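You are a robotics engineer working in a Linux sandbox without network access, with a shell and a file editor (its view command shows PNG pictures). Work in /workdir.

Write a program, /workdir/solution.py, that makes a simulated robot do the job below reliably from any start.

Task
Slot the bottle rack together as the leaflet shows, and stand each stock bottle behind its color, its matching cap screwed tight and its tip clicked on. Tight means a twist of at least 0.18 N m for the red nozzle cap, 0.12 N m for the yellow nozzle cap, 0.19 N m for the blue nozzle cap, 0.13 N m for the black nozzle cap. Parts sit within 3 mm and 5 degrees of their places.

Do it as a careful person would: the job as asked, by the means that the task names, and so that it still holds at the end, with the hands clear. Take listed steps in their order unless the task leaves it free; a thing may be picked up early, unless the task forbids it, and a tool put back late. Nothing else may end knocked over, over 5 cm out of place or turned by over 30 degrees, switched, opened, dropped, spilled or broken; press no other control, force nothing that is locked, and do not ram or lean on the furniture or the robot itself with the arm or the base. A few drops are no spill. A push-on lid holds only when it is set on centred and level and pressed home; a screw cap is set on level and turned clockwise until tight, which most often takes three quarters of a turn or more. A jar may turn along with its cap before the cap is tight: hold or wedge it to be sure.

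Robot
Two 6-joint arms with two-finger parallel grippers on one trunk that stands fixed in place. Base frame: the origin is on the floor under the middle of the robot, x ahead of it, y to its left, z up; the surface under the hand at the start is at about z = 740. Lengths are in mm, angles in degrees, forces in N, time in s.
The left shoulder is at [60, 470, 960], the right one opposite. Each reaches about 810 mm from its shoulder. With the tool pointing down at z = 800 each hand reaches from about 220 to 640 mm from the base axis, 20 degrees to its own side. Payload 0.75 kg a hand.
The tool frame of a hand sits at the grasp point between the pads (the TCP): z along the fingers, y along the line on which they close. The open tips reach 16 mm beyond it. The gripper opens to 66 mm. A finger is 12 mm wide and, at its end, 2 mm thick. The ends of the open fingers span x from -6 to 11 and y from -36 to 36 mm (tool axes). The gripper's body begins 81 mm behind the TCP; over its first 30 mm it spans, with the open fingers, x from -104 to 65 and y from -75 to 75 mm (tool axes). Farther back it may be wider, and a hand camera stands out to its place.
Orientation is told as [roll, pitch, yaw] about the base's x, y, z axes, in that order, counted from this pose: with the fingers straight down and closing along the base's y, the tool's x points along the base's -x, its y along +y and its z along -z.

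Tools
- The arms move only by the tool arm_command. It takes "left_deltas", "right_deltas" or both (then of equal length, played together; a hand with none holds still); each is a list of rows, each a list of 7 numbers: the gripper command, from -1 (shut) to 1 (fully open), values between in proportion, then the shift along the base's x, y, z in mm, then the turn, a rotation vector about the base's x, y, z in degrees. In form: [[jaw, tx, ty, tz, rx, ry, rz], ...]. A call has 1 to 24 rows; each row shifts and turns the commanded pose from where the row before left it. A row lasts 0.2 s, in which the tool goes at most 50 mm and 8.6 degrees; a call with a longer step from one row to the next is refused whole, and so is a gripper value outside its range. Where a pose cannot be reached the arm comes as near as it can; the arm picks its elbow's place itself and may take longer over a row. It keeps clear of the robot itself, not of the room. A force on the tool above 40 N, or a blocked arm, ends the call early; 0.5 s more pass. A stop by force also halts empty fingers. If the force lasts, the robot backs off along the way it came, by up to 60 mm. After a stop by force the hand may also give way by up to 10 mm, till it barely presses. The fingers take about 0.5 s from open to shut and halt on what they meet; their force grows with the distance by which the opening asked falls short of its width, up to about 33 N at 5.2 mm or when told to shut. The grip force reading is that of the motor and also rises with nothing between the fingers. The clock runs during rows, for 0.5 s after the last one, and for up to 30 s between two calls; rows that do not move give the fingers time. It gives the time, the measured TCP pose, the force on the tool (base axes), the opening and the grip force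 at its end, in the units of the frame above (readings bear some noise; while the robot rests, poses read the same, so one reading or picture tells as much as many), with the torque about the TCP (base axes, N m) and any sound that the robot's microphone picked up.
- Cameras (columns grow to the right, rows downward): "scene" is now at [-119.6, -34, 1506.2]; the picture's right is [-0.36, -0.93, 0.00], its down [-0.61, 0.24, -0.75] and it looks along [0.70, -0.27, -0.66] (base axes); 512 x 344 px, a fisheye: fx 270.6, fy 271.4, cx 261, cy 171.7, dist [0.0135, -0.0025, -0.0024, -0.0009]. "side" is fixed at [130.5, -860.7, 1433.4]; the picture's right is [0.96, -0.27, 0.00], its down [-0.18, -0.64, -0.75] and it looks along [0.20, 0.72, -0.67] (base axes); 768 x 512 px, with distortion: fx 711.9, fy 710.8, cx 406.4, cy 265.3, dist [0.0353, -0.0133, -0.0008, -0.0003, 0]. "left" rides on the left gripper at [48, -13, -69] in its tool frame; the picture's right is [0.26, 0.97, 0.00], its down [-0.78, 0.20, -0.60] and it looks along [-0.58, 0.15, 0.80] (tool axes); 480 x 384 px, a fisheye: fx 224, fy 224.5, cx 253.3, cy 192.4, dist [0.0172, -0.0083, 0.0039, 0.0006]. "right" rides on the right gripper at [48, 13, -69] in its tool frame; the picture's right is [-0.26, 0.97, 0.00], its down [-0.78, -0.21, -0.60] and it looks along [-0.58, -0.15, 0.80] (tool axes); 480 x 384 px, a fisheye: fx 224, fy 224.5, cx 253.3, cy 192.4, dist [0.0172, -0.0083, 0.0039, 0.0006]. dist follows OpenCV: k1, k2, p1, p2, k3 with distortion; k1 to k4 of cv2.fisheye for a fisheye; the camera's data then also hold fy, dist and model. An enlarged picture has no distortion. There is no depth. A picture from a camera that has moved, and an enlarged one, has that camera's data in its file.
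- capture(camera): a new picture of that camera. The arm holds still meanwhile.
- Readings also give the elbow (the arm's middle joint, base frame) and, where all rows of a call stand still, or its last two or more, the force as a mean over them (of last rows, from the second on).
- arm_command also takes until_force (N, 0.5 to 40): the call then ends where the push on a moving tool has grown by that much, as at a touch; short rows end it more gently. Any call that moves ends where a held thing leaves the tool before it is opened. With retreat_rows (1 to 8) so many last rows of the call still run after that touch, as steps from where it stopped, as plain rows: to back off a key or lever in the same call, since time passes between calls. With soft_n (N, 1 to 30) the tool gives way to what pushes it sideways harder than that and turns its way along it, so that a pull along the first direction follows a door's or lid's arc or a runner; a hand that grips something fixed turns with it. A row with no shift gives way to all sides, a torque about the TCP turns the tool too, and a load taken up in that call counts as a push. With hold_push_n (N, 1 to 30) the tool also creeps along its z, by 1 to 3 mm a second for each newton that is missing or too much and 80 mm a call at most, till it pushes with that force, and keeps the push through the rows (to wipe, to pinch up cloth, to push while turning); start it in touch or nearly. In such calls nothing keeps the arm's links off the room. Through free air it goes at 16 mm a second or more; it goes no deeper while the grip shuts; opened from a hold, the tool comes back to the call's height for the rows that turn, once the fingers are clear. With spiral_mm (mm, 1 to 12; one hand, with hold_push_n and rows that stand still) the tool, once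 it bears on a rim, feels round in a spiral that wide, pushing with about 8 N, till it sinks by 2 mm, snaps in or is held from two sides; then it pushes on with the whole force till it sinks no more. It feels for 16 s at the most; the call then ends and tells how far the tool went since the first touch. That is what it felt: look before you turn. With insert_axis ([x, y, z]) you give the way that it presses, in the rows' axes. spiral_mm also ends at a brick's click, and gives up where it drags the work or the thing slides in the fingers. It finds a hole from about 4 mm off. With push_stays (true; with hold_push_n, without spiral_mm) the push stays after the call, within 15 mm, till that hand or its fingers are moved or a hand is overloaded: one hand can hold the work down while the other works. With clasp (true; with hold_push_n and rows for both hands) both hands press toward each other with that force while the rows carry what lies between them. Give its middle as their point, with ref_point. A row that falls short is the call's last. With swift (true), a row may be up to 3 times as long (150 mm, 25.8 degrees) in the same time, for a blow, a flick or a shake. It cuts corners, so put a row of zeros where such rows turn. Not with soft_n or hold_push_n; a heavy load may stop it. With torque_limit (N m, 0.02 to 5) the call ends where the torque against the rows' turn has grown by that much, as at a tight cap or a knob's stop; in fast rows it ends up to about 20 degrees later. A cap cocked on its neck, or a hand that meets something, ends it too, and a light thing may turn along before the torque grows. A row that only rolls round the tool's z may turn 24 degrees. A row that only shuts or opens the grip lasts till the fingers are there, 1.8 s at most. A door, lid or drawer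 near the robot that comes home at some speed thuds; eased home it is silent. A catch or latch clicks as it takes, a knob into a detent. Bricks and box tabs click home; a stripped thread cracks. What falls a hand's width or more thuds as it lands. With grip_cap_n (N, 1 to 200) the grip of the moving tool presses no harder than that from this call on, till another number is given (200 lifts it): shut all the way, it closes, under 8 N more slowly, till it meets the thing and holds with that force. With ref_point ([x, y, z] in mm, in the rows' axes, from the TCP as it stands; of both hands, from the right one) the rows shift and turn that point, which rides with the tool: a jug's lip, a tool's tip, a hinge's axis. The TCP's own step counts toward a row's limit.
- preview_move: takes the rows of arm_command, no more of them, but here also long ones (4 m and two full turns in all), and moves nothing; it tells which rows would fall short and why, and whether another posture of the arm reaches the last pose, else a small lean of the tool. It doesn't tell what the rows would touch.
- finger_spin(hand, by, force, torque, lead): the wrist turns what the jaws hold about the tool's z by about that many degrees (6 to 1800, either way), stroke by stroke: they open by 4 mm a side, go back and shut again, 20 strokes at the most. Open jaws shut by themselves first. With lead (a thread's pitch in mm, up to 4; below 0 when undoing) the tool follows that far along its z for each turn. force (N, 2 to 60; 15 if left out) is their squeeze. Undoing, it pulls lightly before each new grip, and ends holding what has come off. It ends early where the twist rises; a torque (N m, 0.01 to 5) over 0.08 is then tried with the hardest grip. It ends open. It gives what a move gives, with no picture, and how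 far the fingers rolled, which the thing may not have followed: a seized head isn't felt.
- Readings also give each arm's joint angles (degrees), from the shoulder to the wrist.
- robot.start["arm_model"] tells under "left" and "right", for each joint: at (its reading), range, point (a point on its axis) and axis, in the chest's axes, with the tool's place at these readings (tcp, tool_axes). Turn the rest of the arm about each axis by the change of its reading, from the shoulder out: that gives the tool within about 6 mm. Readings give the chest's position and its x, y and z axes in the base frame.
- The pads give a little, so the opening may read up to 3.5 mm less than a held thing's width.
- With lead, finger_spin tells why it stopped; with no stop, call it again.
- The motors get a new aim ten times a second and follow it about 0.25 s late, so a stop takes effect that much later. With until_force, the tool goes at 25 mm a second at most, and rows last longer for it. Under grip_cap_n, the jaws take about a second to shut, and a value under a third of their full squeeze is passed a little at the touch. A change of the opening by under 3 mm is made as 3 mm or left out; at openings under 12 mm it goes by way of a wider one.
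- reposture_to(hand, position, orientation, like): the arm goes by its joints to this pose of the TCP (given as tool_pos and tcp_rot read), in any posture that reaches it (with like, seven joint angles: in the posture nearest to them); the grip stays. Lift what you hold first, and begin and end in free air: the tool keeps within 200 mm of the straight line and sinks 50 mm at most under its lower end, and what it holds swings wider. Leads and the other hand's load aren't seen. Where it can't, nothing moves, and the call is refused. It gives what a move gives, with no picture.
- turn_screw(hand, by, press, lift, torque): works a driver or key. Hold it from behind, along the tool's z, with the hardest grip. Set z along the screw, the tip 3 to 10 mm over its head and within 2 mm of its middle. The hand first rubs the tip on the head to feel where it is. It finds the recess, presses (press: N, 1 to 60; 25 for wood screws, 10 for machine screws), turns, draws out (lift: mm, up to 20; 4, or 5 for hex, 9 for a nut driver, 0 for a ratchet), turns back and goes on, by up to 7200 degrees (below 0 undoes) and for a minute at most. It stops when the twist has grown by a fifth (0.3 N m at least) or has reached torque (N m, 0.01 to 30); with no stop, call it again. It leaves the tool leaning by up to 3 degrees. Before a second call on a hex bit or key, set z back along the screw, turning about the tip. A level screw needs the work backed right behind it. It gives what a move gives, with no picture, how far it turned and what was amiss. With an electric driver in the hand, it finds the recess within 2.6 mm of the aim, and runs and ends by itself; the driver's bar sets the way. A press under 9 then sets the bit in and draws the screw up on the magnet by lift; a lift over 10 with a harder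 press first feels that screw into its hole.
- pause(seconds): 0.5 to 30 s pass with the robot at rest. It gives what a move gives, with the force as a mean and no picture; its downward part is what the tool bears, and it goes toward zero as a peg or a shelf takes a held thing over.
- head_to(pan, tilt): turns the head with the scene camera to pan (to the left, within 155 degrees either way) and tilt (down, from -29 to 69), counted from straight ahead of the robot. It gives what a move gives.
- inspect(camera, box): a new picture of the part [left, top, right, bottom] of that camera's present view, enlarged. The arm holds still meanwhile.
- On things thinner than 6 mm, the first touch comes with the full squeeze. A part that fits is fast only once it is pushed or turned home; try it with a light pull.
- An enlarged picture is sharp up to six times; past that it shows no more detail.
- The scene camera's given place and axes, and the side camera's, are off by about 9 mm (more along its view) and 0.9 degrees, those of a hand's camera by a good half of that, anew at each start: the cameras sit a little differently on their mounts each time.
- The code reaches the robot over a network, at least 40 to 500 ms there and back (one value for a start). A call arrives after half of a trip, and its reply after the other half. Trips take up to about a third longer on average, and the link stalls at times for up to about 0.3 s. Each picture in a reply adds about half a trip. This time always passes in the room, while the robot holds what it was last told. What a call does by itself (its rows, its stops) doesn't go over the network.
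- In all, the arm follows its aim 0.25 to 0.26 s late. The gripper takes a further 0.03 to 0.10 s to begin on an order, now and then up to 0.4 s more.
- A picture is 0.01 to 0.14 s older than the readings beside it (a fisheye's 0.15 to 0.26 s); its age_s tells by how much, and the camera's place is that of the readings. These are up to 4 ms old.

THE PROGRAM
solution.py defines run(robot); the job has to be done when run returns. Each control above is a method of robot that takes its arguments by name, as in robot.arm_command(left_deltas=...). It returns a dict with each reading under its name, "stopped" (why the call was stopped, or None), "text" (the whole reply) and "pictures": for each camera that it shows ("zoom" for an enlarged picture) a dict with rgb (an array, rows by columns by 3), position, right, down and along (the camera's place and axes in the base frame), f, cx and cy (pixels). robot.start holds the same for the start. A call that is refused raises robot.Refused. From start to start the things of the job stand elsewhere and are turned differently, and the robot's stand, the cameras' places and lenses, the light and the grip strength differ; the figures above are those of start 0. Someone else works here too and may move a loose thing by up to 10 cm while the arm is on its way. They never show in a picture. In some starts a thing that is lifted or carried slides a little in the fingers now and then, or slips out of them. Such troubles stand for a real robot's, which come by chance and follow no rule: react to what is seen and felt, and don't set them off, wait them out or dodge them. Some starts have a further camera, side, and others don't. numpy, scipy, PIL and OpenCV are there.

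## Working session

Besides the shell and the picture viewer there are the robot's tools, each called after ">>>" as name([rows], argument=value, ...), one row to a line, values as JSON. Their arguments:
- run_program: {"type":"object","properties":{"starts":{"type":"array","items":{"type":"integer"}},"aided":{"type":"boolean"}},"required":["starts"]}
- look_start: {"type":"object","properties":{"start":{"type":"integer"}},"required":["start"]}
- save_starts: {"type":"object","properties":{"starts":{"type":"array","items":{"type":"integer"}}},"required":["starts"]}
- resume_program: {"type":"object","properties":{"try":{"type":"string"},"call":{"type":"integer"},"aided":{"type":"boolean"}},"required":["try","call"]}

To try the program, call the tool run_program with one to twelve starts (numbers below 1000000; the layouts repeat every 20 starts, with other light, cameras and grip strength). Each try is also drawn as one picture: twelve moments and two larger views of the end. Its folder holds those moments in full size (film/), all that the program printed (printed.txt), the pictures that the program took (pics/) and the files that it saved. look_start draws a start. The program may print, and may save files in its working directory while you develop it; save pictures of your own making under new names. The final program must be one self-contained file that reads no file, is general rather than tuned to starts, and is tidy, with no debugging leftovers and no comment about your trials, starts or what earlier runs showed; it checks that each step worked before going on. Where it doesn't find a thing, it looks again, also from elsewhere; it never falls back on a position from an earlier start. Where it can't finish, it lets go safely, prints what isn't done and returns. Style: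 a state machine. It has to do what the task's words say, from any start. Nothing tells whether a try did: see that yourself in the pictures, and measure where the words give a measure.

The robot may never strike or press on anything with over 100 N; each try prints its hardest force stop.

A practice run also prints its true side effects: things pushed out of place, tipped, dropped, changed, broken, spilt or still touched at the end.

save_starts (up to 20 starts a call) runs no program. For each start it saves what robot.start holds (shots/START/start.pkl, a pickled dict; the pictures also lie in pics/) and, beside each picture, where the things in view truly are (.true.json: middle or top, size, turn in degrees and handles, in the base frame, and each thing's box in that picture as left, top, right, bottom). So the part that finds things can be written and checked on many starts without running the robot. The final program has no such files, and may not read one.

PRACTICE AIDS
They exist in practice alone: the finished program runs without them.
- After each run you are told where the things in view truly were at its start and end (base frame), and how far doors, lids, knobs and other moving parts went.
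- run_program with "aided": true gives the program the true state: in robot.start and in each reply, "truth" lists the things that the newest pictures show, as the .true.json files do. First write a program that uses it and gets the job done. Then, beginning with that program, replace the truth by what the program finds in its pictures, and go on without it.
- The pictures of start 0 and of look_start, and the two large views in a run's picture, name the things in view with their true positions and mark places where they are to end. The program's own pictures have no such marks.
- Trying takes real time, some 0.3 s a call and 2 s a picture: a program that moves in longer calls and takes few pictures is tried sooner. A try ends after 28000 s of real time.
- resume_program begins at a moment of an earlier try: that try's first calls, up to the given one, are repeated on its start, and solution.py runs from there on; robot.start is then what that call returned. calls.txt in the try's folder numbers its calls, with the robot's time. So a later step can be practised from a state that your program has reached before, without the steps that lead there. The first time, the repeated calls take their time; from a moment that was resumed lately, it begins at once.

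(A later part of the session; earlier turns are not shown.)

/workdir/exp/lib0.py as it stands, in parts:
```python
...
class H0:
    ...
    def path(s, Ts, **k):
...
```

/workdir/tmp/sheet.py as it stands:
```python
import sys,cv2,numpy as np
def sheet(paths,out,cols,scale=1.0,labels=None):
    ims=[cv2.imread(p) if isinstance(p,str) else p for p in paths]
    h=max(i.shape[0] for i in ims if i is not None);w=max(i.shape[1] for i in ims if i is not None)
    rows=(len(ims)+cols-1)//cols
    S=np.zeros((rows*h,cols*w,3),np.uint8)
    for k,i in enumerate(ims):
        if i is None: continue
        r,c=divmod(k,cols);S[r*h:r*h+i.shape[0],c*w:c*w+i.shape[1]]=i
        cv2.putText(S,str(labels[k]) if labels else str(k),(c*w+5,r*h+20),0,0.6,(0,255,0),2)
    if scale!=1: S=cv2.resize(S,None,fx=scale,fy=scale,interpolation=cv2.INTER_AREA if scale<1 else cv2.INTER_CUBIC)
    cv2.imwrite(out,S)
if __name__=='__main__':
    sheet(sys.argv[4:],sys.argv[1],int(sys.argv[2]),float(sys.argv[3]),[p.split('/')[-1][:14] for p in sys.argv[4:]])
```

>>> run_program(starts=[9,15,14,0,13], aided=true)

```text
start 9: the program ran to its end; ended at 237 s after 148 calls; force stops 0; side effects: none; picture: runs/014_start9/film.png
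truly, at the start (base frame, mm): bottle rack base middle [381.0, 169.0, 771.0], turned 145.0 degrees; labeled front rail middle [388.0, 586.0, 773.0], turned 6.0 degrees; slotted divider middle [321.0, 508.0, 774.0], turned -84.0 degrees; slotted divider middle [326.0, 453.0, 774.0], turned -84.0 degrees; slotted divider middle [332.0, 399.0, 774.0], turned -84.0 degrees; slotted divider middle [472.0, 499.0, 774.0], turned -84.0 degrees; slotted divider middle [478.0, 444.0, 774.0], turned -84.0 degrees; red stock bottle middle [508.0, -93.0, 801.0], turned -93.0 degrees; yellow stock bottle middle [423.0, -89.0, 801.0], turned -93.0 degrees; blue stock bottle middle [488.0, -205.0, 801.0], turned -57.0 degrees; black stock bottle middle [418.0, -189.0, 801.0], turned -93.0 degrees; red nozzle cap middle [327.0, -104.0, 765.0], turned -93.0 degrees; red nozzle tip middle [242.0, -220.0, 757.0], turned -93.0 degrees; yellow nozzle cap middle [322.0, -224.0, 765.0], turned -93.0 degrees; yellow nozzle tip middle [244.0, -160.0, 757.0], turned -93.0 degrees; blue nozzle cap middle [330.0, -44.0, 765.0], turned -93.0 degrees
truly, at the end (base frame, mm): bottle rack base middle [403.0, 245.0, 771.0], turned 179.0 degrees; labeled front rail middle [388.0, 586.0, 773.0], turned 6.0 degrees; slotted divider middle [517.0, 244.0, 775.0], turned 180.0 degrees; slotted divider middle [460.0, 244.0, 775.0], turned 180.0 degrees; slotted divider middle [403.0, 245.0, 775.0], turned 179.0 degrees; slotted divider middle [349.0, 246.0, 800.0], turned 180.0 degrees; slotted divider middle [478.0, 444.0, 774.0], turned -84.0 degrees; red stock bottle middle [508.0, -93.0, 801.0], turned -93.0 degrees; yellow stock bottle middle [423.0, -89.0, 801.0], turned -93.0 degrees; blue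 stock bottle middle [488.0, -205.0, 801.0], turned -57.0 degrees; black stock bottle middle [418.0, -189.0, 801.0], turned -93.0 degrees; red nozzle cap middle [327.0, -104.0, 765.0], turned -93.0 degrees; red nozzle tip middle [242.0, -220.0, 757.0], turned -93.0 degrees; yellow nozzle cap middle [322.0, -224.0, 765.0], turned -93.0 degrees; yellow nozzle tip middle [244.0, -160.0, 757.0], turned -93.0 degrees; blue nozzle cap middle [330.0, -44.0, 765.0], turned -93.0 degrees
-0.03 29.45 -0.22  0.08  0.14] [1.9, -0.6, 3.6] 
   touch [-3.06  0.55 28.56 -0.01 -0.03  0.06] [0.5, 1.8, 13.1] 
   slide -1.5 [-2.98  0.75 28.51  0.09  0.07  0.16] [-6.7, 6.8, 7.9] 
   slide -0 [-2.78  0.76 28.47  0.08  0.18  0.26] [-10.0, 8.4, 10.8] 
   slide 1.5 [-2.26  1.06 28.55 -0.01  0.28  0.24] [-10.0, 9.4, 10.6] 
   slide 3 [-0.01  0.22 25.33 -0.11  0.41  0.16] [-6.2, 5.8, 0.3] 
   slide 4.5 [-0.03  0.43 20.79 -0.4   0.64  0.37] [-6.3, 7.9, 2.9] 
in2 base ag 0.94 n437 moved [ 0.78 -1.69  0.06 -0.03 -0.01  0.31] | held ag 0.88 n97 d [-0.46  0.02 -0.15 -0.01 -0.57  0.25] sd [0.26 0.91 0.6  1.02 0.27 0.2 ]
   free [ 0.56  0.67  6.76 -0.08 -0.34  0.03] [-2.5, 3.4, 2.1] 
   touch [ 0.69  0.74  2.13  0.35 -0.12 -0.03] [0.4, -0.9, 6.7] 
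   twist 1.5 [ 0.84  1.11  1.91  0.42 -0.09  0.77] [5.4, -2.9, 0.1] 
   twist -1.5 [ 1.03  0.85  1.86  0.27 -0.16 -1.04] [-8.1, 6.0, 8.9] 
   twist 0 [ 1.04  1.22  2.05  0.54 -0.23 -0.12] [5.8, -4.1, 0.2] 
   drop since block 26.515982015722855 expected 27.3
home base ag 0.97 n333 moved [ 0.99 -0.43  0.13  0.02  0.06  0.16] | held ag 0.92 n96 d [-0.04 -0.3  -0.39  0.22  0.11 -0.13] sd [0.27 0.92 0.59 1.03 0.29 0.21]
   home [ 0.65 -0.11  2.26  0.38 -0.14 -0.16] [5.1, -3.5, 0.4] 
OK True
PART 3 camera at -1 195.7
pre divider ag 0.92 n105 moved [-0.42  0.47  0.08  0.01  0.05 -0.1 ]
opening 4.8 33.3
hover base ag 0.90 n612 moved [-0.45 -0.25  0.01  0.13  0.1  -0.02] | held ag 0.94 n102 d [ 1.35 -0.29 -1.47  0.03  2.09 -0.22] sd [0.26 0.69 0.49 0.77 0.26 0.24]
   free [-2.22  2.4  56.57  6.07  0.18  0.06] [0.1, -2.0, 2.8] 
   touch [-2.87  1.84 52.22  6.18  0.01  0.23] [-1.2, -0.1, 8.9] 
   sweep 0 [-1.11 -0.89 48.85  6.09 -0.07 -0.04] [0.9, -1.0, 3.4] 
in1 base ag 0.91 n525 moved [ 0.02  0.31 -0.08 -0.06 -0.14 -0.12] | held ag 0.89 n100 d [ 0.05 -0.   -0.14 -0.03  0.04  0.08] sd [0.24 0.88 0.57 0.99 0.25 0.21]
   free [-1.26  0.76 32.72  0.42 -0.4  -0.08] [0.9, -2.4, 5.8] 
   touch [-1.09  1.55 28.4   0.54 -0.38 -0.05] [-0.6, -0.8, 7.1] 
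   slide -1.5 [-1.08  1.47 27.78  0.44 -0.27  0.05] [-5.1, 5.8, 4.7] 
   slide -0 [-1.16  1.82 27.07  0.24 -0.15  0.24] [-5.3, 6.6, 5.9] 
   slide 1.5 [-1.08  2.27 25.32  0.15  0.07  0.43] [-6.4, 7.5, 5.8] 
   slide 3 [-0.96  2.57 25.2   0.05  0.17  0.42] [-8.8, 11.0, 12.0] 
   slide 4.5 [-0.99  2.8  25.28  0.15  0.17  0.63] [-8.5, 9.9, 11.7] 
   slide 6 [-0.86  2.99 25.27  0.05  0.28  0.62] [-8.5, 10.6, 12.2] 
   slide 7.5 [-0.55  3.42 25.35 -0.06  0.39  0.8 ] [-9.5, 12.7, 12.9] 
OK False

start 15: the program ran to its end; ended at 78 s after 51 calls; force stops 0; side effects: none; picture: runs/014_start15/film.png
truly, at the start (base frame, mm): bottle rack base middle [339.0, 203.0, 771.0], turned 144.0 degrees; labeled front rail middle [359.0, 586.0, 773.0], turned 5.0 degrees; slotted divider middle [291.0, 509.0, 774.0], turned -85.0 degrees; slotted divider middle [296.0, 454.0, 774.0], turned -85.0 degrees; slotted divider middle [301.0, 400.0, 774.0], turned -85.0 degrees; slotted divider middle [443.0, 498.0, 774.0], turned -85.0 degrees; slotted divider middle [448.0, 443.0, 774.0], turned -85.0 degrees; red stock bottle middle [514.0, -122.0, 801.0], turned -94.0 degrees; yellow stock bottle middle [429.0, -117.0, 801.0], turned -94.0 degrees; blue stock bottle middle [526.0, -227.0, 801.0], turned -81.0 degrees; black stock bottle middle [422.0, -217.0, 801.0], turned -94.0 degrees; red nozzle cap middle [333.0, -131.0, 765.0], turned -94.0 degrees; red nozzle tip middle [245.0, -245.0, 757.0], turned -94.0 degrees; yellow nozzle cap middle [325.0, -250.0, 765.0], turned -94.0 degrees; yellow nozzle tip middle [249.0, -185.0, 757.0], turned -94.0 degrees; blue nozzle cap middle [337.0, -71.0, 765.0], turned -94.0 degrees
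truly, at the end (base frame, mm): bottle rack base middle [372.0, 251.0, 771.0], turned -180.0 degrees; labeled front rail middle [359.0, 586.0, 773.0], turned 5.0 degrees; slotted divider middle [487.0, 251.0, 800.0], turned -179.0 degrees; slotted divider middle [296.0, 454.0, 774.0], turned -85.0 degrees; slotted divider middle [301.0, 400.0, 774.0], turned -85.0 degrees; slotted divider middle [443.0, 498.0, 774.0], turned -85.0 degrees; slotted divider middle [448.0, 443.0, 774.0], turned -85.0 degrees; red stock bottle middle [514.0, -122.0, 801.0], turned -94.0 degrees; yellow stock bottle middle [429.0, -117.0, 801.0], turned -94.0 degrees; blue stock bottle middle [526.0, -227.0, 801.0], turned -81.0 degrees; black stock bottle middle [422.0, -217.0, 801.0], turned -94.0 degrees; red nozzle cap middle [333.0, -131.0, 765.0], turned -94.0 degrees; red nozzle tip middle [245.0, -245.0, 757.0], turned -94.0 degrees; yellow nozzle cap middle [325.0, -250.0, 765.0], turned -94.0 degrees; yellow nozzle tip middle [249.0, -185.0, 757.0], turned -94.0 degrees; blue nozzle cap middle [337.0, -71.0, 765.0], turned -94.0 degrees
seat True
1 [ 0.05 -0.03 -0.02 -1.19 -0.06  1.56 -0.26 -0.32  0.08  0.07 -0.09 -4.73  1.65 -0.36  0.06 -0.27 -0.01] [0.65 0.53 0.54 0.72 0.69 1.41]
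1 [ 0.12 -0.04  0.03 -1.3   0.11  1.99 -0.14 -0.41 -0.2   0.12 -0.17 -4.65  1.83 -0.35  0.18 -0.34  0.04] [0.64 0.53 0.53 0.63 0.6  1.1 ]
2 [ 0.31 -0.    0.06 -1.72 -0.02  2.36 -0.06 -0.72  0.33 -0.06  0.05 -4.59  1.9  -0.32  0.22 -0.39  0.06] [0.57 0.51 0.49 0.31 0.41 0.73]
1 [ 0.23  0.05 -0.07 -1.61 -0.1   2.18 -0.25 -0.52  0.7   0.05  0.05 -4.55  1.92 -0.29  0.23 -0.42  0.06] [0.56 0.49 0.42 0.18 0.33 0.61]
seat True
4 [ 0.44  0.05 -0.04 -1.61 -0.1   2.17 -0.29 -0.55  0.69  0.03  0.03 -4.55  1.92 -0.28  0.21 -0.42  0.08] [0.46 0.47 0.4  0.16 0.32 0.38]
pre base ag 0.96 n580 moved [-0.23  0.11 -0.06 -0.08 -0.09 -0.02]
opening 5.4 33.0
moved base ag 0.92 n599 moved [-0.59 -0.17  0.02 -0.12 -0.03 -0.04]
PART 0 camera at -1 42.9
pre divider ag 0.95 n104 moved [ 0.21  1.1   0.15 -0.05 -0.03 -0.22]
opening 4.8 32.5
hover base ag 0.95 n379 moved [ 0.69  1.15 -1.04  0.16  0.2   0.28] | held ag 0.96 n90 d [ 0.61 -0.17 -1.48 -0.2   1.17 -0.24] sd [0.26 0.64 0.52 0.73 0.26 0.23]
   free [-3.75 -0.64 52.    5.73  0.14 -0.03] [2.1, -1.4, 1.6] 
   touch [-4.16 -0.17 48.51  5.63  0.05  0.26] [-0.4, 0.0, 2.7] 
   sweep 0 [-4.54 -0.13 45.38  5.53  0.15  0.34] [-1.4, 0.5, 3.8] 
in1 base ag 0.95 n313 moved [-0.25  0.06  0.5   0.01  0.2  -0.28] | held ag 0.96 n89 d [ 0.34 -0.08 -0.87 -0.03  0.72 -0.09] sd [0.24 0.6  0.52 0.69 0.25 0.18]
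   free [-3.82  0.31 29.94 -0.03 -0.06 -0.19] [1.2, -1.0, 3.4] 
   touch [-3.81  0.96 29.47  0.17 -0.17 -0.18] [0.5, -0.1, 11.5] 
   slide -1.5 [-3.57  0.78 29.69 -0.1   0.23  0.32] [-4.4, 3.1, -1.3] 
   slide -0 [-0.07  1.38 29.53  0.1   0.03  0.23] [-8.6, 5.7, 3.5] 
   slide 1.5 [-0.26  1.44 29.31  0.    0.13  0.33] [-9.4, 6.5, 5.6] 
   slide 3 [-0.25  1.59 29.19 -0.09  0.23  0.43] [-7.9, 5.6, 5.5] 
   slide 4.5 [-0.14  2.11 29.3  -0.09  0.23  0.53] [-8.2, 6.4, 8.9] 
   slide 6 [-0.12  2.25 29.18 -0.08  0.33  0.63] [-11.2, 8.7, 7.5] 
   slide 7.5 [-0.02  2.51 29.06 -0.28  0.44  0.73] [-11.8, 8.8, 8.7] 
OK False

start 14: the program ran to its end; ended at 317 s after 200 calls; force stops 0; side effects: none; picture: runs/014_start14/film.png
truly, at the start (base frame, mm): bottle rack base middle [371.0, 277.0, 771.0], turned 3.0 degrees; labeled front rail middle [412.0, 617.0, 773.0], turned -7.0 degrees; slotted divider middle [329.0, 557.0, 774.0], turned -97.0 degrees; slotted divider middle [322.0, 503.0, 774.0], turned -97.0 degrees; slotted divider middle [315.0, 448.0, 774.0], turned -97.0 degrees; slotted divider middle [474.0, 513.0, 774.0], turned -97.0 degrees; slotted divider middle [467.0, 459.0, 774.0], turned -97.0 degrees; red stock bottle middle [507.0, -96.0, 801.0], turned -85.0 degrees; yellow stock bottle middle [422.0, -103.0, 801.0], turned -85.0 degrees; blue stock bottle middle [508.0, -190.0, 801.0], turned 143.0 degrees; black stock bottle middle [431.0, -203.0, 801.0], turned -85.0 degrees; red nozzle cap middle [329.0, -132.0, 765.0], turned -85.0 degrees; red nozzle tip middle [260.0, -258.0, 757.0], turned -85.0 degrees; yellow nozzle cap middle [340.0, -251.0, 765.0], turned -85.0 degrees; yellow nozzle tip middle [255.0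, -198.0, 757.0], turned -85.0 degrees; blue nozzle cap middle [324.0, -72.0, 765.0], turned -85.0 degrees
truly, at the end (base frame, mm): bottle rack base middle [332.0, 208.0, 771.0], turned 6.0 degrees; labeled front rail middle [428.0, 311.0, 754.0], turned -3.0 degrees; slotted divider middle [397.0, 305.0, 749.0], turned 88.0 degrees; slotted divider middle [337.0, 296.0, 749.0], turned 96.0 degrees; slotted divider middle [275.0, 292.0, 749.0], turned 96.0 degrees; slotted divider middle [579.0, 313.0, 743.0], turned -114.0 degrees; slotted divider middle [502.0, 304.0, 743.0], turned 165.0 degrees; red stock bottle middle [507.0, -96.0, 801.0], turned -85.0 degrees; yellow stock bottle middle [422.0, -103.0, 801.0], turned -85.0 degrees; blue stock bottle middle [508.0, -190.0, 801.0], turned 143.0 degrees; black stock bottle middle [431.0, -203.0, 801.0], turned -85.0 degrees; red nozzle cap middle [329.0, -132.0, 765.0], turned -85.0 degrees; red nozzle tip middle [260.0, -258.0, 757.0], turned -85.0 degrees; yellow nozzle cap middle [340.0, -251.0, 765.0], turned -85.0 degrees; yellow nozzle tip middle [255.0, -198.0, 757.0], turned -85.0 degrees; blue nozzle cap middle [324.0, -72.0, 765.0], turned -85.0 degrees
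05 -0.1  -0.07  0.18  0.03] sd [0.35 0.94 0.58 1.02 0.39 0.23]
   home [-0.59 -1.82 -6.43 -0.47  0.37  0.43] [-4.6, 2.2, 4.0] 
OK True
PART 4 camera at -1 241.1
pre divider ag 0.95 n98 moved [ 1.29  2.52  0.5  -0.05  0.07 -0.07]
opening 4.8 32.6
hover base ag 0.15 n478 moved [-1.37  0.48  0.65 -0.17  0.4   1.67] | held ag 0.56 n87 d [ 0.04 -0.23 -0.31 -0.08  0.18 -0.45] sd [0.36 0.89 0.6  0.98 0.39 0.19]
   free [-2.9  -0.29 55.31 -6.04  0.06  0.05] [0.0, -0.9, 2.0] 
   touch [-2.92 -0.79 49.03 -5.94 -0.03  0.12] [-0.6, -0.3, 2.1] 
   sweep 0 [-2.38 -1.13 45.75 -6.04 -0.02  0.19] [2.1, -0.3, 2.8] 
in1 base ag 0.14 n474 moved [ 1.91 -1.55  0.03 -0.37 -0.28 -0.25] | held ag 0.62 n89 d [ 0.13 -0.04 -0.26 -0.05  0.18 -0.09] sd [0.36 0.88 0.58 0.95 0.39 0.24]
   free [-2.38 -0.97 30.75 -0.03 -0.01  0.26] [1.2, 0.4, 2.1] 
   touch [-2.84 -0.8  24.94  0.07 -0.    0.23] [2.0, 0.8, 2.7] 
   slide -1.5 [-2.71 -0.8  21.94  0.11 -0.01 -0.39] [1.0, -0.9, 2.3] 
in2 base ag 0.10 n418 moved [ 1.58  0.06 -1.27  0.54 -0.09 -0.6 ] | held ag 0.59 n88 d [-0.22 -0.03 -0.14  0.02 -0.25 -0.06] sd [0.38 0.94 0.59 1.02 0.41 0.24]
   free [-0.25 -3.3   7.57 -0.43  0.39 -0.11] [0.1, -0.2, 2.8] 
   touch [ 1.11 -0.47 -0.46  0.08  0.11 -0.25] [2.1, -0.2, 2.2] 
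   twist 1.5 [ 0.32 -2.2  -2.57 -0.39  0.25  1.54] [-3.5, 1.4, 1.9] 
   twist -1.5 [ 1.67 -0.43 -5.47 -0.09 -0.09 -1.08] [6.6, -0.9, -3.7] 
   twist 0 [ 0.88 -1.71 -6.5  -0.33  0.03  0.02] [-8.8, 2.8, 3.6] 
   drop since block 31.434099128439144 expected 27.3
home base ag 0.14 n248 moved [-2.11  0.76  0.88 -0.29  0.14 -0.67] | held ag 0.41 n90 d [ 0.57 -0.08 -0.45 -0.04  0.52  0.04] sd [0.37 0.99 0.69 1.03 0.39 0.25]
   home [ 0.55 -3.65 -6.71 -0.46  0.27  0.65] [-8.2, 3.2, 3.4] 
OK True
PART 5 camera at -1 285.2
pre rail ag 0.74 n156 moved [ 0.01  0.85  0.18 -0.08 -0.02  0.1 ]
opening 4.8 33.1
hover base ag 0.20 n253 moved [-6.99 -2.05  0.17  0.14 -0.2   0.48] | held ag 0.62 n92 d [-0.23  0.04  0.03  0.09 -0.45 -0.05] sd [0.64 0.42 0.89 0.49 1.15 0.17]
   free [ 5.54 -4.54 54.38 -6.34 -0.38  0.17] [5.6, -1.7, 9.2] 
   touch [ 5.33 -7.01 54.32 -6.93 -0.53 -0.34] [3.6, -2.3, 12.2] 
   sweep 0 [ 0.87 -0.63 54.4  -6.22 -0.   -0.51] [4.5, -2.8, -0.6] 
   sweep -1.5 [ 2.33  0.52 54.61 -6.22 -0.3  -0.44] [7.8, -4.6, 0.3] 
   sweep -3 [ 2.64  1.78 54.65 -6.22 -0.39 -0.55] [5.8, -4.3, -0.1] 
   sweep -4.5 [ 2.51  2.5  54.35 -6.22 -0.39 -0.56] [7.8, -3.9, 1.0] 
   sweep -6 [ 2.58  4.6  54.13 -6.22 -0.3  -0.25] [6.1, -4.3, -0.5] 
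OK False

start 0: the program crashed; ended at 112 s after 56 calls; force stops 0; side effects: rack bottle yellow is still touched; picture: runs/014_start0/film.png
truly, at the start (base frame, mm): bottle rack base middle [397.0, -34.0, 771.0], turned -54.0 degrees; labeled front rail middle [409.0, 375.0, 773.0], turned 1.0 degrees; slotted divider middle [336.0, 303.0, 774.0], turned -89.0 degrees; slotted divider middle [337.0, 248.0, 774.0], turned -89.0 degrees; slotted divider middle [338.0, 193.0, 774.0], turned -89.0 degrees; slotted divider middle [486.0, 282.0, 774.0], turned -89.0 degrees; slotted divider middle [488.0, 227.0, 774.0], turned -89.0 degrees; red stock bottle middle [500.0, -289.0, 801.0], turned -85.0 degrees; yellow stock bottle middle [415.0, -297.0, 801.0], turned -85.0 degrees; blue stock bottle middle [509.0, -388.0, 801.0], turned -85.0 degrees; black stock bottle middle [422.0, -387.0, 801.0], turned 175.0 degrees; red nozzle cap middle [322.0, -325.0, 765.0], turned -85.0 degrees; red nozzle tip middle [254.0, -452.0, 757.0], turned -85.0 degrees; yellow nozzle cap middle [333.0, -445.0, 765.0], turned -85.0 degrees; yellow nozzle tip middle [248.0, -392.0, 757.0], turned -85.0 degrees; blue nozzle cap middle [317.0, -265.0, 765.0], turned -85.0 degrees
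truly, at the end (base frame, mm): bottle rack base middle [397.0, -34.0, 771.0], turned -54.0 degrees; labeled front rail middle [409.0, 375.0, 773.0], turned 1.0 degrees; slotted divider middle [336.0, 303.0, 774.0], turned -89.0 degrees; slotted divider middle [337.0, 248.0, 774.0], turned -89.0 degrees; slotted divider middle [338.0, 193.0, 774.0], turned -89.0 degrees; slotted divider middle [486.0, 282.0, 774.0], turned -89.0 degrees; slotted divider middle [488.0, 227.0, 774.0], turned -89.0 degrees; red stock bottle middle [500.0, -289.0, 801.0], turned -85.0 degrees; yellow stock bottle middle [415.0, -303.0, 852.0], turned -178.0 degrees; blue stock bottle middle [509.0, -388.0, 801.0], turned -85.0 degrees; black stock bottle middle [423.0, -387.0, 801.0], turned 175.0 degrees; red nozzle cap middle [322.0, -325.0, 765.0], turned -85.0 degrees; red nozzle tip middle [254.0, -452.0, 757.0], turned -85.0 degrees; yellow nozzle cap middle [277.0, -407.0, 765.0], turned -65.0 degrees; yellow nozzle tip middle [248.0, -392.0, 757.0], turned -85.0 degrees; blue nozzle cap middle [317.0, -265.0, 765.0], turned -85.0 degrees
85  -0.3    0.4 ] [-2.6, -0.9, 1.7] 0.14 0.0 
  turn [ -0.11  -4.51 -10.81   0.47   0.2  111.75  -0.28   0.49] [-1.9, -0.6, 0.7] 0.18 0.0 
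  turn [  0.01  -4.07 -10.8    0.29   0.08 139.72  -0.04   0.53] [-0.1, -0.1, 0.9] 0.1 0.0 
  regrip [   1.59   -1.74   -5.86   -0.28   -0.32  175.01   -0.17 -314.77] [2.7, 1.8, -2.1] 0.02 0.0 
  turn [   2.38   -2.69   -5.88   -0.27   -0.54  175.09   -0.08 -286.85] [3.5, 2.5, -1.0] 0.11 0.0 
  turn [   3.15   -3.52   -5.89   -0.21   -0.85  174.98   -0.   -258.73] [2.2, 1.5, -1.8] 0.11 0.0 
  turn [   1.88   -4.33   -5.64    0.32   -1.01  175.03   -0.48 -230.78] [-0.8, 1.0, -2.0] 0.14 0.0 
  turn [   3.3    -5.96   -5.54    0.23   -1.28  175.17   -0.29 -202.92] [2.0, 1.8, -0.8] 0.11 0.0 
  turn [   4.93   -6.55   -5.65    0.09   -1.69  175.11    0.   -174.86] [3.1, 2.2, -1.4] 0.08 0.0 
  turn [   5.26   -7.43   -5.38    0.24   -2.27  175.06    0.07 -146.81] [1.2, 1.3, -1.0] 0.0 0.0 
  turn [   5.56   -7.93   -5.28    0.23   -2.28  175.27    0.06 -119.03] [2.7, 1.3, -1.4] 0.15 0.0 
  turn [  6.17  -9.21  -5.31   0.45  -2.82 175.27   0.05 -91.02] [3.0, 2.4, -1.3] -0.03 0.0 
  turn [  8.05  -9.8   -5.2    0.14  -3.18 175.39   0.45 -63.14] [6.3, 3.6, -0.6] 0.07 0.0 
  turn [  8.72 -11.17  -5.22   0.2   -3.36 175.44   0.45 -35.19] [3.0, 1.2, -0.3] 0.08 0.0 
CAP black 20
Traceback (most recent call last):
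  File "solution.py", line 1190, in run
    else: L.repost(pose((270,620,1060),tool_rotation(0))); cap_test(link,R,things,sv)
                                                           ~~~~~~~~^^^^^^^^^^^^^^^^^^
  File "solution.py", line 1160, in cap_test
    carry(R,cap,grip,things,op=48); hs=(1.5,.3,1,1,1,.01)
    ~~~~~^^^^^^^^^^^^^^^^^^^^^^^^^
  File "solution.py", line 1094, in carry
    L.jaw=op/33-1; G=d.T@inv(grip); L.move(pose((*L.tool()[:2,3],max(900,L.tool()[2,3])),L.tool()[:3,:3]),pose((*G[:2,3],900),G[:3,:3]),shifted(G,UP*35)); look(L,d,things,shift=3,tag='pre')
                                    ~~~~~~^^^^^^^^^^^^^^^^^^^^^^^^^^^^^^^^^^^^^^^^^^^^^^^^^^^^^^^^^^^^^^^^^^^^^^^^^^^^^^^^^^^^^^^^^^^^^^^^^^^^^^^^^^^^^^^
  File "solution.py", line 837, in move
    raise Trouble(f"the {self.name} arm can't get to {poses[-1][:3, 3].round()}")
<run_path>.Trouble: the right arm can't get to [ 330. -385.  801.]

start 13: the program crashed; ended at 100 s after 59 calls; force stops 0; side effects: none; picture: runs/014_start13/film.png
truly, at the start (base frame, mm): bottle rack base middle [344.0, -10.0, 771.0], turned 37.0 degrees; labeled front rail middle [375.0, 411.0, 773.0], turned -2.0 degrees; slotted divider middle [298.0, 344.0, 774.0], turned -92.0 degrees; slotted divider middle [296.0, 289.0, 774.0], turned -92.0 degrees; slotted divider middle [294.0, 234.0, 774.0], turned -92.0 degrees; slotted divider middle [447.0, 314.0, 774.0], turned -92.0 degrees; slotted divider middle [445.0, 259.0, 774.0], turned -92.0 degrees; red stock bottle middle [510.0, -235.0, 801.0], turned -88.0 degrees; yellow stock bottle middle [425.0, -239.0, 801.0], turned -88.0 degrees; blue stock bottle middle [514.0, -335.0, 801.0], turned -88.0 degrees; black stock bottle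 middle [429.0, -339.0, 801.0], turned -88.0 degrees; red nozzle cap middle [331.0, -262.0, 765.0], turned -88.0 degrees; red nozzle tip middle [255.0, -385.0, 757.0], turned -88.0 degrees; yellow nozzle cap middle [335.0, -382.0, 765.0], turned -88.0 degrees; yellow nozzle tip middle [253.0, -325.0, 757.0], turned -88.0 degrees; blue nozzle cap middle [329.0, -202.0, 765.0], turned -88.0 degrees
truly, at the end (base frame, mm): bottle rack base middle [344.0, -10.0, 771.0], turned 37.0 degrees; labeled front rail middle [375.0, 411.0, 773.0], turned -2.0 degrees; slotted divider middle [298.0, 344.0, 774.0], turned -92.0 degrees; slotted divider middle [296.0, 289.0, 774.0], turned -92.0 degrees; slotted divider middle [294.0, 234.0, 774.0], turned -92.0 degrees; slotted divider middle [447.0, 314.0, 774.0], turned -92.0 degrees; slotted divider middle [445.0, 259.0, 774.0], turned -92.0 degrees; red stock bottle middle [510.0, -236.0, 801.0], turned -88.0 degrees; yellow stock bottle middle [426.0, -253.0, 801.0], turned 91.0 degrees; blue stock bottle middle [514.0, -335.0, 801.0], turned -88.0 degrees; black stock bottle middle [429.0, -339.0, 801.0], turned -88.0 degrees; red nozzle cap middle [331.0, -262.0, 765.0], turned -88.0 degrees; red nozzle tip middle [255.0, -385.0, 757.0], turned -88.0 degrees; yellow nozzle cap middle [426.0, -253.0, 864.0], turned 106.0 degrees; yellow nozzle tip middle [253.0, -325.0, 757.0], turned -88.0 degrees; blue nozzle cap middle [329.0, -202.0, 765.0], turned -88.0 degrees
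0.05] [-0.9, 0.1, 6.2] 0.05 30.9 
  turn [  1.42  -2.82  -6.99   2.47  -2.57 110.08  -0.05   0.22] [-0.6, 0.2, 6.5] 0.13 30.9 
  turn [  0.98  -2.34  -6.97   1.37  -2.53 138.07   0.1    0.23] [-0.5, -0.8, 6.2] 0.07 30.9 
  regrip [   1.39   -2.81   -5.69    0.52   -2.07  175.14   -0.04 -316.84] [-1.0, -0.7, 0.2] 0.1 25.5 
  turn [   2.09   -3.2    -5.6     0.52   -2.07  175.24   -0.12 -288.94] [0.1, 0.1, -0.1] 0.17 25.5 
  turn [   2.55   -4.19   -5.32    0.8    -2.48  175.28   -0.19 -260.98] [-0.6, -0.3, 0.2] -0.01 25.5 
  turn [   3.95   -4.65   -5.34    0.54   -2.65  175.31    0.12 -233.01] [2.3, 1.4, -0.3] 0.16 25.5 
  turn [   4.29   -6.35   -5.27    0.89   -3.    175.28   -0.01 -204.98] [-2.4, -0.2, 0.7] 0.05 25.5 
  turn [   4.97   -7.54   -5.19    1.14   -3.42  175.28   -0.05 -176.98] [-2.7, -0.7, 0.2] 0.03 25.5 
  turn [   6.78   -7.97   -5.1     0.93   -3.67  175.28    0.21 -148.98] [2.4, 2.0, -0.7] 0.09 25.5 
  turn [   6.99   -8.3    -5.03    1.04   -4.06  175.3     0.32 -121.  ] [0.7, 0.3, 0.2] 0.03 25.2 
  turn [  7.68  -9.2   -4.75   1.27  -4.49 175.33   0.24 -93.03] [3.3, 1.8, 0.5] -0.01 25.2 
  turn [  9.42  -9.82  -4.86   0.96  -4.79 175.31   0.69 -65.01] [7.2, 4.6, 0.4] 0.16 25.2 
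  turn [ 10.62 -11.81  -4.89   1.16  -5.22 175.28   0.68 -36.98] [4.8, 3.6, 0.1] 0.0 25.2 
CAP black 20
Traceback (most recent call last):
  File "solution.py", line 1190, in run
    else: L.repost(pose((270,620,1060),tool_rotation(0))); cap_test(link,R,things,sv)
                                                           ~~~~~~~~^^^^^^^^^^^^^^^^^^
  File "solution.py", line 1160, in cap_test
    carry(R,cap,grip,things,op=48); hs=(1.5,.3,1,1,1,.01)
    ~~~~~^^^^^^^^^^^^^^^^^^^^^^^^^
  File "solution.py", line 1094, in carry
    L.jaw=op/33-1; G=d.T@inv(grip); L.move(pose((*L.tool()[:2,3],max(900,L.tool()[2,3])),L.tool()[:3,:3]),pose((*G[:2,3],900),G[:3,:3]),shifted(G,UP*35)); look(L,d,things,shift=3,tag='pre')
                                    ~~~~~~^^^^^^^^^^^^^^^^^^^^^^^^^^^^^^^^^^^^^^^^^^^^^^^^^^^^^^^^^^^^^^^^^^^^^^^^^^^^^^^^^^^^^^^^^^^^^^^^^^^^^^^^^^^^^^^
  File "solution.py", line 837, in move
    raise Trouble(f"the {self.name} arm can't get to {poses[-1][:3, 3].round()}")
<run_path>.Trouble: the right arm can't get to [ 333. -320.  801.]
```

```bash
cd /workdir && sed -n 7,75p runs/014_start9/printed.txt | cut -c1-200; echo; sed -n 7,32p runs/014_start14/printed.txt | cut -c1-200; echo; sed -n 6,32p runs/014_start13/printed.txt | cut -c1-200;  sed -n 6,24p runs/014_start0/printed.txt | cut -c1-200
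```

```text
5 [-1.2  -0.03 -0.06  3.47  0.92  2.63  1.52  1.81  0.25 -0.16  0.03 -0.91  1.02  3.27  0.    0.19 -0.1 ] [0.37 0.45 0.39 0.18 0.3  0.52]
pre base ag 0.95 n597 moved [-0.26 -0.35  0.21 -0.07 -0.05  0.  ]
opening 5.5 32.8
moved base ag 0.96 n633 moved [ 0.19  0.54 -0.16 -0.02 -0.1   0.06]
PART 0 camera at -1 47.2
pre divider ag 0.96 n106 moved [-0.75 -0.14  0.41  0.22  0.1  -0.42]
opening 4.8 32.9
hover base ag 0.94 n491 moved [ 0.32  0.74 -0.01  0.02  0.02  0.07] | held ag 0.94 n99 d [ 0.41 -0.17 -1.13 -0.21  0.81 -0.19] sd [0.26 0.67 0.5  0.75 0.26 0.23]
   free [-3.21  0.59 54.73  5.82 -0.13 -0.23] [8.5, -4.9, -3.6] 
   touch [-3.27  0.39 49.29  5.7  -0.24  0.52] [1.0, -1.1, 4.0] 
   sweep 0 [-3.31  0.38 45.97  6.03  0.04  0.13] [1.1, -0.5, 2.6] 
in1 base ag 0.95 n435 moved [-0.16 -0.19 -0.27  0.09  0.06  0.04] | held ag 0.96 n101 d [ 0.06 -0.03 -0.4  -0.05  0.16  0.  ] sd [0.24 0.65 0.5  0.74 0.25 0.17]
   free [-2.17  0.58 29.55 -0.04 -0.01 -0.3 ] [1.5, -0.4, 2.2] 
   touch [-2.19  1.06 29.03  0.07 -0.02 -0.39] [-0.2, -0.4, 10.8] 
   slide -1.5 [-0.93  0.24 25.43 -0.17 -0.18  0.23] [-7.9, 5.7, 0.5] 
   slide -0 [-0.57  0.73 21.94 -0.06  0.03  0.25] [-7.2, 5.0, 3.0] 
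in2 base ag 0.96 n354 moved [ 1.09 -0.01  0.17 -0.18  0.19 -0.12] | held ag 0.96 n100 d [-0.19 -0.04  0.17  0.08 -0.32  0.09] sd [0.24 0.87 0.56 0.98 0.25 0.2 ]
   free [-0.07 -1.06  5.16 -0.2  -0.06 -0.22] [-11.0, 4.1, 2.5] 
   touch [ 0.36 -0.57  2.24  0.01 -0.06 -0.3 ] [-8.9, 3.2, 8.4] 
   twist 1.5 [ 0.64  0.57  2.25  0.34 -0.22  1.12] [7.2, -5.2, 1.2] 
   twist -1.5 [ 0.94  0.35  2.16  0.24 -0.2  -1.19] [-10.9, 5.9, 5.5] 
   twist 0 [ 0.74  0.25  2.27  0.1  -0.16 -0.2 ] [2.5, -2.2, -0.6] 
   drop since block 26.768546277623898 expected 27.3
home base ag 0.93 n270 moved [ 0.93  0.51  0.09  0.   -0.13 -0.35] | held ag 0.90 n100 d [ 0.36 -0.21 -0.25  0.16  0.56  0.01] sd [0.27 0.7  0.51 0.79 0.28 0.18]
   home [ 0.1  -0.69  1.98 -0.19  0.39  0.14] [4.2, -1.4, -0.7] 
OK True
PART 1 camera at -1 92.0
pre divider ag 0.92 n106 moved [ 0.07 -0.3  -0.    0.01 -0.11 -0.78]
opening 4.8 33.1
hover base ag 0.92 n668 moved [-0.32 -0.28  0.1   0.05 -0.29  0.12] | held ag 0.89 n100 d [ 0.09 -0.04 -1.14 -0.3   1.09 -0.14] sd [0.26 0.69 0.52 0.77 0.26 0.24]
   free [-3.39  1.64 56.68  5.97  0.04 -0.24] [5.2, -4.2, -3.3] 
   touch [-4.66  0.79 47.25  5.69  0.24  0.21] [-0.1, -0.8, 3.0] 
   sweep 0 [-3.83  0.95 43.4   5.98  0.06  0.37] [1.6, 0.3, 6.1] 
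in1 base ag 0.95 n534 moved [ 0.37  0.1  -0.31  0.01  0.1  -0.06] | held ag 0.93 n98 d [ 0.24 -0.03 -0.58  0.03  0.35 -0.04] sd [0.24 0.69 0.52 0.8  0.25 0.18]
   free [-3.4  -0.06 29.84 -0.02  0.15  0.09] [1.9, -2.0, 4.2] 
   touch [-3.25  0.36 28.16  0.08  0.05  0.11] [-1.9, -0.9, 9.2] 
   slide -1.5 [-3.16  0.47 28.12  0.08  0.16  0.2 ] [-8.0, 6.1, 8.0] 
   slide -0 [-2.76  0.58 28.16  0.07  0.06  0.2 ] [-9.3, 7.1, 7.2] 
   slide 1.5 [-2.64  0.79 28.33 -0.03  0.16  0.29] [-10.6, 8.5, 7.5] 
   slide 3 [-2.13  0.92 28.35 -0.14  0.17  0.38] [-12.1, 10.0, 8.6] 
   slide 4.5 [ 0.91 -0.1  23.97 -0.34  0.2   0.4 ] [-7.8, 5.3, 1.7] 
   slide 6 [ 1.18  0.55 19.46 -0.53  0.32  0.41] [-7.3, 7.8, 3.0] 
in2 base ag 0.94 n450 moved [ 1.34 -2.06  0.12 -0.15 -0.06 -0.42] | held ag 0.88 n100 d [-0.17 -0.01 -0.02  0.03 -0.24  0.19] sd [0.25 0.65 0.52 0.75 0.27 0.18]
   free [-0.38 -0.    6.8   0.02  0.16  0.25] [-5.3, 4.9, 2.9] 
   touch [-0.28 -0.73  1.51  0.15  0.38  0.09] [-2.4, 2.7, 6.6] 
   twist 1.5 [ 0.35 -0.14  1.15  0.2   0.21  1.  ] [6.5, -3.6, -0.3] 
   twist -1.5 [ 0.17 -0.53  0.74 -0.    0.33 -1.22] [-8.1, 3.8, 7.2] 
   twist 0 [ 0.25 -0.17  0.67 -0.04  0.26 -0.42] [0.6, -0.3, 11.5] 
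   drop since block 27.486580776461253 expected 27.3
home base ag 0.93 n395 moved [-0.11  0.2  -0.43 -0.03  0.05 -0.02] | held ag 0.81 n101 d [ 0.38 -0.18 -0.58  0.11  0.52 -0.18] sd [0.27 0.64 0.52 0.74 0.29 0.18]
   home [ 0.12 -0.05  1.44  0.    0.81 -0.21] [0.4, 0.5, 11.9] 
OK True
PART 2 camera at -1 146.1
pre divider ag 0.94 n101 moved [-1.55 -0.55  0.46  0.13  0.1  -0.23]
opening 4.8 33.1
hover base ag 0.94 n644 moved [-0.31 -0.12  0.57  0.3   0.09 -0.02] | held ag 0.93 n98 d [ 0.88 -0.12 -0.86 -0.23  1.34 -0.27] sd [0.27 0.93 0.56 1.01 0.26 0.3 ]
   free [-3.12 -0.03 54.23  5.76  0.4  -0.03] [-0.1, -0.4, 3.4] 
   touch [-2.3   0.81 48.63  5.86  0.12  0.04] [1.4, -2.7, 3.0] 
   sweep 0 [-2.58  0.74 45.22  5.98  0.13 -0.03] [2.0, -0.7, 4.2] 
in1 base ag 0.96 n523 moved [ 0.26 -0.06  0.04 -0.14 -0.01 -0.02] | held ag 0.92 n98 d [-0.38  0.05 -0.5  -0.08 -0.42 -0.02] sd [0.24 0.64 0.53 0.73 0.25 0.18]
   free [-2.99 -0.03 29.45 -0.22  0.08  0.14] [1.9, -0.6, 3.6] 
   touch [-3.06  0.55 28.56 -0.01 -0.03  0.06] [0.5, 1.8, 13.1] 
   slide -1.5 [-2.98  0.75 28.51  0.09  0.07  0.16] [-6.7, 6.8, 7.9] 
   slide -0 [-2.78  0.76 28.47  0.08  0.18  0.26] [-10.0, 8.4, 10.8] 
   slide 1.5 [-2.26  1.06 28.55 -0.01  0.28  0.24] [-10.0, 9.4, 10.6] 
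   slide 3 [-0.01  0.22 25.33 -0.11  0.41  0.16] [-6.2, 5.8, 0.3] 
   slide 4.5 [-0.03  0.43 20.79 -0.4   0.64  0.37] [-6.3, 7.9, 2.9] 
in2 base ag 0.94 n437 moved [ 0.78 -1.69  0.06 -0.03 -0.01  0.31] | held ag 0.88 n97 d [-0.46  0.02 -0.15 -0.01 -0.57  0.25] sd [0.26 0.91 0.6  1.02 0.27 0.2 ]
   free [ 0.56  0.67  6.76 -0.08 -0.34  0.03] [-2.5, 3.4, 2.1] 

3 [ 0.64  0.03  0.1  -2.66 -0.56 -0.53 -0.6  -1.42  0.24  0.17 -0.17  6.94 -2.51 -1.21 -0.2  -0.1  -0.01] [0.46 0.46 0.3  0.15 0.26 0.36]
pre base ag 0.09 n656 moved [-3.04 -7.81  0.34 -0.08  0.68  0.33]
opening 0.0 25.6
moved base ag 0.01 n627 moved [-6.23 -1.47  0.58 -0.06  0.17 -1.15]
PART 0 camera at -1 53.4
pre divider ag 0.88 n98 moved [ 0.77 -0.32 -0.14 -0.01 -0.03 -0.62]
opening 4.8 33.1
hover base ag 0.05 n431 moved [ 0.43 -3.72 -0.62 -0.03 -0.15  0.82] | held ag 0.83 n94 d [ 1.95 -0.46 -1.09  0.11  2.1  -0.56] sd [0.33 0.56 0.52 0.63 0.37 0.19]
   free [-1.92 -0.72 54.95 -5.78  0.01  0.17] [-4.2, 4.4, 1.1] 
   touch [-2.67 -2.45 51.33 -5.97 -0.17  0.23] [1.8, 0.0, 3.5] 
   sweep 0 [-3.02 -0.6  49.29 -5.97 -0.05  0.32] [1.8, 0.2, 3.5] 
   sweep -1.5 [-3.31  0.22 47.3  -6.06 -0.03  0.2 ] [1.9, -0.2, 2.6] 
in1 base ag 0.06 n485 moved [ 0.3  -1.19  0.    0.06 -0.07  1.79] | held ag 0.80 n95 d [ 0.22 -0.05 -0.63 -0.02  0.23 -0.26] sd [0.33 0.58 0.53 0.63 0.37 0.21]
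   free [-2.99 -1.23 30.38 -0.24  0.07 -0.14] [1.9, 0.1, 2.6] 
   touch [-3.29 -0.72 24.34 -0.21  0.21 -0.18] [1.8, -0.3, 2.8] 
   slide -1.5 [-1.95 -0.48 20.55 -0.19  0.23 -0.21] [0.9, -2.0, 2.7] 
in2 base ag 0.06 n429 moved [-2.31 -0.75  0.01  0.02  0.08  1.86] | held ag 0.60 n91 d [-0.1  -0.3  -0.07  0.34 -0.1   0.2 ] sd [0.34 0.62 0.57 0.69 0.38 0.24]
   free [-1.48 -1.05  6.07 -0.1   0.4   0.05] [2.3, -0.8, 4.2] 
   touch [-1.52 -1.52  0.85 -0.18  0.53  0.12] [0.3, 1.4, 9.4] 
   twist 1.5 [ 0.19 -0.45 -2.25  0.1   0.1   1.92] [-5.5, 5.7, 4.4] 
   twist -1.5 [ 0.2  -2.92 -4.02 -0.53  0.24 -0.92] [5.6, -1.5, -3.2] 
   twist 0 [ 0.01 -2.87 -4.21 -0.35  0.16 -0.11] [-8.1, 7.3, 15.0] 
   drop since block 28.556275488874736 expected 27.3
home base ag 0.09 n383 moved [-0.69 -0.15  0.07  0.08 -0.05  0.56] | held ag 0.49 n99 d [ 0.25  0.24 -1.13  0.27  1.47  0.09] sd [0.37 0.75 0.59 0.79 0.4  0.24]
   home [ 0.79 -3.85 -3.83 -0.54  1.71 -0.76] [-7.0, 6.7, 14.4] 
OK True

8 [-0.94 -0.09  0.03  2.87  0.2   0.81  0.67 -2.02 -1.96  0.54  0.27  0.46  2.04 -0.73 -0.1  -0.45  0.47] [0.43 0.46 0.4  0.16 0.32 0.53]
CAP yellow 8
pre yellow cap ag 0.72 n71 moved [-0.88 -2.18 -2.87 -0.23  0.14 -0.  ]
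opening 31.2 30.5
hover yellow bottle ag 0.69 n35 moved [ 0.12 -0.13  0.35 -0.08 -0.15  0.  ] | held ag 0.65 n96 d [ 0.5  -0.32  0.5   0.29  0.54 -0.  ] sd [0.21 0.15 0.29 0.38 0.4  0.01]
near yellow bottle ag 0.73 n22 moved [ 0.11  0.11 -0.29  0.08  0.15 -0.  ] | held ag 0.73 n93 d [-0.74 -0.15  0.93 -0.39  1.48  0.  ] sd [0.23 0.15 0.31 0.39 0.48 0.01]
  on [   2.14    1.01   -1.51   -0.65   -0.3  -141.43   -0.34   -0.51] [-2.7, -0.9, 10.3] -0.06 31.2 
  turn [   2.5     1.27   -1.86   -0.      0.4  -113.96   -0.16    0.26] [-0.9, -0.5, 11.5] 0.06 31.2 
  turn [  4.33   3.25  -1.77   0.32   0.74 -85.95   0.36   0.25] [3.8, 2.8, 12.5] 0.09 30.9 
  turn [  3.46   1.75  -6.2    1.85   1.31 -57.95   0.32   0.25] [2.6, 1.0, 6.6] 0.06 30.9 
  turn [  3.97   1.51  -6.33   2.78   1.04 -30.01   0.32   0.31] [-0.2, 1.0, 5.1] 0.08 30.9 
  turn [ 4.48 -0.44 -6.28  3.49  0.5  -2.24  0.22  0.54] [0.6, 0.4, 4.5] 0.14 30.9 
  turn [ 4.67 -2.82 -6.72  3.89 -0.3  25.85  0.1   0.45] [1.1, 0.3, 5.4] 0.15 30.9 
  turn [ 3.65 -3.85 -6.9   3.88 -1.27 53.97 -0.03  0.33] [-2.0, -1.3, 6.1] 0.08 30.9 
  turn [ 2.12 -3.61 -6.84  3.44 -2.11 82.25 -0.17  0.05] [-0.9, 0.1, 6.2] 0.05 30.9 
  turn [  1.42  -2.82  -6.99   2.47  -2.57 110.08  -0.05   0.22] [-0.6, 0.2, 6.5] 0.13 30.9 
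  turn [  0.98  -2.34  -6.97   1.37  -2.53 138.07   0.1    0.23] [-0.5, -0.8, 6.2] 0.07 30.9 
  regrip [   1.39   -2.81   -5.69    0.52   -2.07  175.14   -0.04 -316.84] [-1.0, -0.7, 0.2] 0.1 25.5 
  turn [   2.09   -3.2    -5.6     0.52   -2.07  175.24   -0.12 -288.94] [0.1, 0.1, -0.1] 0.17 25.5 
  turn [   2.55   -4.19   -5.32    0.8    -2.48  175.28   -0.19 -260.98] [-0.6, -0.3, 0.2] -0.01 25.5 
  turn [   3.95   -4.65   -5.34    0.54   -2.65  175.31    0.12 -233.01] [2.3, 1.4, -0.3] 0.16 25.5 
  turn [   4.29   -6.35   -5.27    0.89   -3.    175.28   -0.01 -204.98] [-2.4, -0.2, 0.7] 0.05 25.5 
  turn [   4.97   -7.54   -5.19    1.14   -3.42  175.28   -0.05 -176.98] [-2.7, -0.7, 0.2] 0.03 25.5 
  turn [   6.78   -7.97   -5.1     0.93   -3.67  175.28    0.21 -148.98] [2.4, 2.0, -0.7] 0.09 25.5 
  turn [   6.99   -8.3    -5.03    1.04   -4.06  175.3     0.32 -121.  ] [0.7, 0.3, 0.2] 0.03 25.2 
  turn [  7.68  -9.2   -4.75   1.27  -4.49 175.33   0.24 -93.03] [3.3, 1.8, 0.5] -0.01 25.2 
  turn [  9.42  -9.82  -4.86   0.96  -4.79 175.31   0.69 -65.01] [7.2, 4.6, 0.4] 0.16 25.2 
6 [ 0.4  -0.02  0.08 -1.08 -1.29 -0.66 -2.48 -0.17 -2.2   0.14  0.09  2.73  1.26  0.03  0.2  -0.95  0.22] [0.45 0.45 0.37 0.16 0.31 0.53]
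CAP yellow 8
pre yellow cap ag 0.00 n73 moved [-0.47  0.63 -0.02  0.01  0.01  0.  ]
opening 0.0 25.7
hover yellow bottle ag 0.73 n37 moved [ 0.64 -0.22  0.12 -0.04 -0.13 -0.  ] | held ag 0.00 n41 d [ 0.03  0.03  0.04 -0.03  0.01  0.  ] sd [0.56 0.35 0.96 0.99 0.99 0.01]
near yellow bottle ag 0.76 n21 moved [ 0.12  0.41 -0.12  0.05  0.13 -0.  ] | held ag 0.00 n36 d [-0.94 -0.   -0.16  0.01 -0.06 -0.  ] sd [0.52 0.34 0.96 0.99 0.99 0.01]
  on [   4.09    0.7    -1.     -1.08   -0.34 -139.32   -0.28   -0.56] [-0.5, 1.0, 14.0] -0.08 0.0 
  turn [   4.59    1.17   -0.89   -1.14   -0.36 -111.52   -0.23   -0.24] [1.3, 0.9, 12.3] 0.1 0.0 
  turn [  6.21   1.98  -0.54  -1.49  -0.47 -83.84   0.08   0.09] [1.0, 0.7, 12.5] 0.14 0.0 
  turn [  6.71   0.83  -0.74  -1.37  -0.41 -55.7   -0.03  -0.05] [5.0, 1.6, 10.2] 0.05 0.0 
  turn [  1.84  -2.39  -9.89   0.08   0.1  -28.06  -0.04   0.31] [2.7, 1.6, 1.0] 0.14 0.0 
  turn [  1.2   -3.21 -10.31   0.26   0.25  -0.19  -0.2    0.44] [-3.0, -2.0, 1.3] 0.13 0.0 
  turn [  1.22  -3.64 -10.42   0.35   0.23  28.04  -0.29   0.21] [-0.4, -0.3, 0.6] 0.09 0.0 
  turn [  1.07  -4.02 -10.51   0.29   0.15  55.98  -0.15   0.27] [-1.2, -0.6, 1.2] 0.18 0.0 
  turn [  0.49  -3.99 -10.52   0.43   0.15  83.85  -0.3    0.4 ] [-2.6, -0.9, 1.7] 0.14 0.0 
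  turn [ -0.11  -4.51 -10.81   0.47   0.2  111.75  -0.28   0.49] [-1.9, -0.6, 0.7] 0.18 0.0 
  turn [  0.01  -4.07 -10.8    0.29   0.08 139.72  -0.04   0.53] [-0.1, -0.1, 0.9] 0.1 0.0 
  regrip [   1.59   -1.74   -5.86   -0.28   -0.32  175.01   -0.17 -314.77] [2.7, 1.8, -2.1] 0.02 0.0 
  turn [   2.38   -2.69   -5.88   -0.27   -0.54  175.09   -0.08 -286.85] [3.5, 2.5, -1.0] 0.11 0.0 
```

```bash
cd /workdir && ls runs/014_start15 runs/014_start15/film runs/014_start15/pics | tr '\n' ' '; ls runs/014_start9 | tr '\n' ' '; python - <<'E'
import sys,glob; sys.path.insert(0,'/workdir/tmp')
from sheet import sheet
import cv2
up=lambda p:cv2.resize(cv2.imread(p),None,fx=2,fy=2,interpolation=cv2.INTER_CUBIC)
a=sorted(glob.glob('/workdir/runs/014_start15/pics/*_left.png')); b=sorted(glob.glob('/workdir/runs/014_start9/pics/*_left.png'))
sheet([up(a[-2]),up(a[-1]),up(b[-2]),up(b[-1])],'/workdir/tmp/s1.png',2)
E
```

```text
runs/014_start15: calls.txt film film.png o03_pre.png pics printed.txt solution.py  runs/014_start15/film: 00_0s.png 01_5s.png 02_17s.png 03_25s.png 04_31s.png 05_37s.png 06_48s.png 07_56s.png 08_62s.png 09_67s.png 10_78s.png 11_78s.png  runs/014_start15/pics: 000_left.json 000_left.png 000_right.json 000_right.png 000_scene.json 000_scene.png 000_side.json 000_side.png 005_left.json 005_left.png 008_left.json 008_left.png 011_left.json 011_left.png 013_left.json 013_left.png 016_left.json 016_left.png 019_left.json 019_left.png 031_left.json 031_left.png 033_left.json 033_left.png 041_left.json 041_left.png 047_left.json 047_left.png 064_left.json 064_left.png calls.txt film film.png o03_pre.png o06_in2.png o09_hover.png o12_home.png o15_in1.png o18_pre.png pics printed.txt solution.py 
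```

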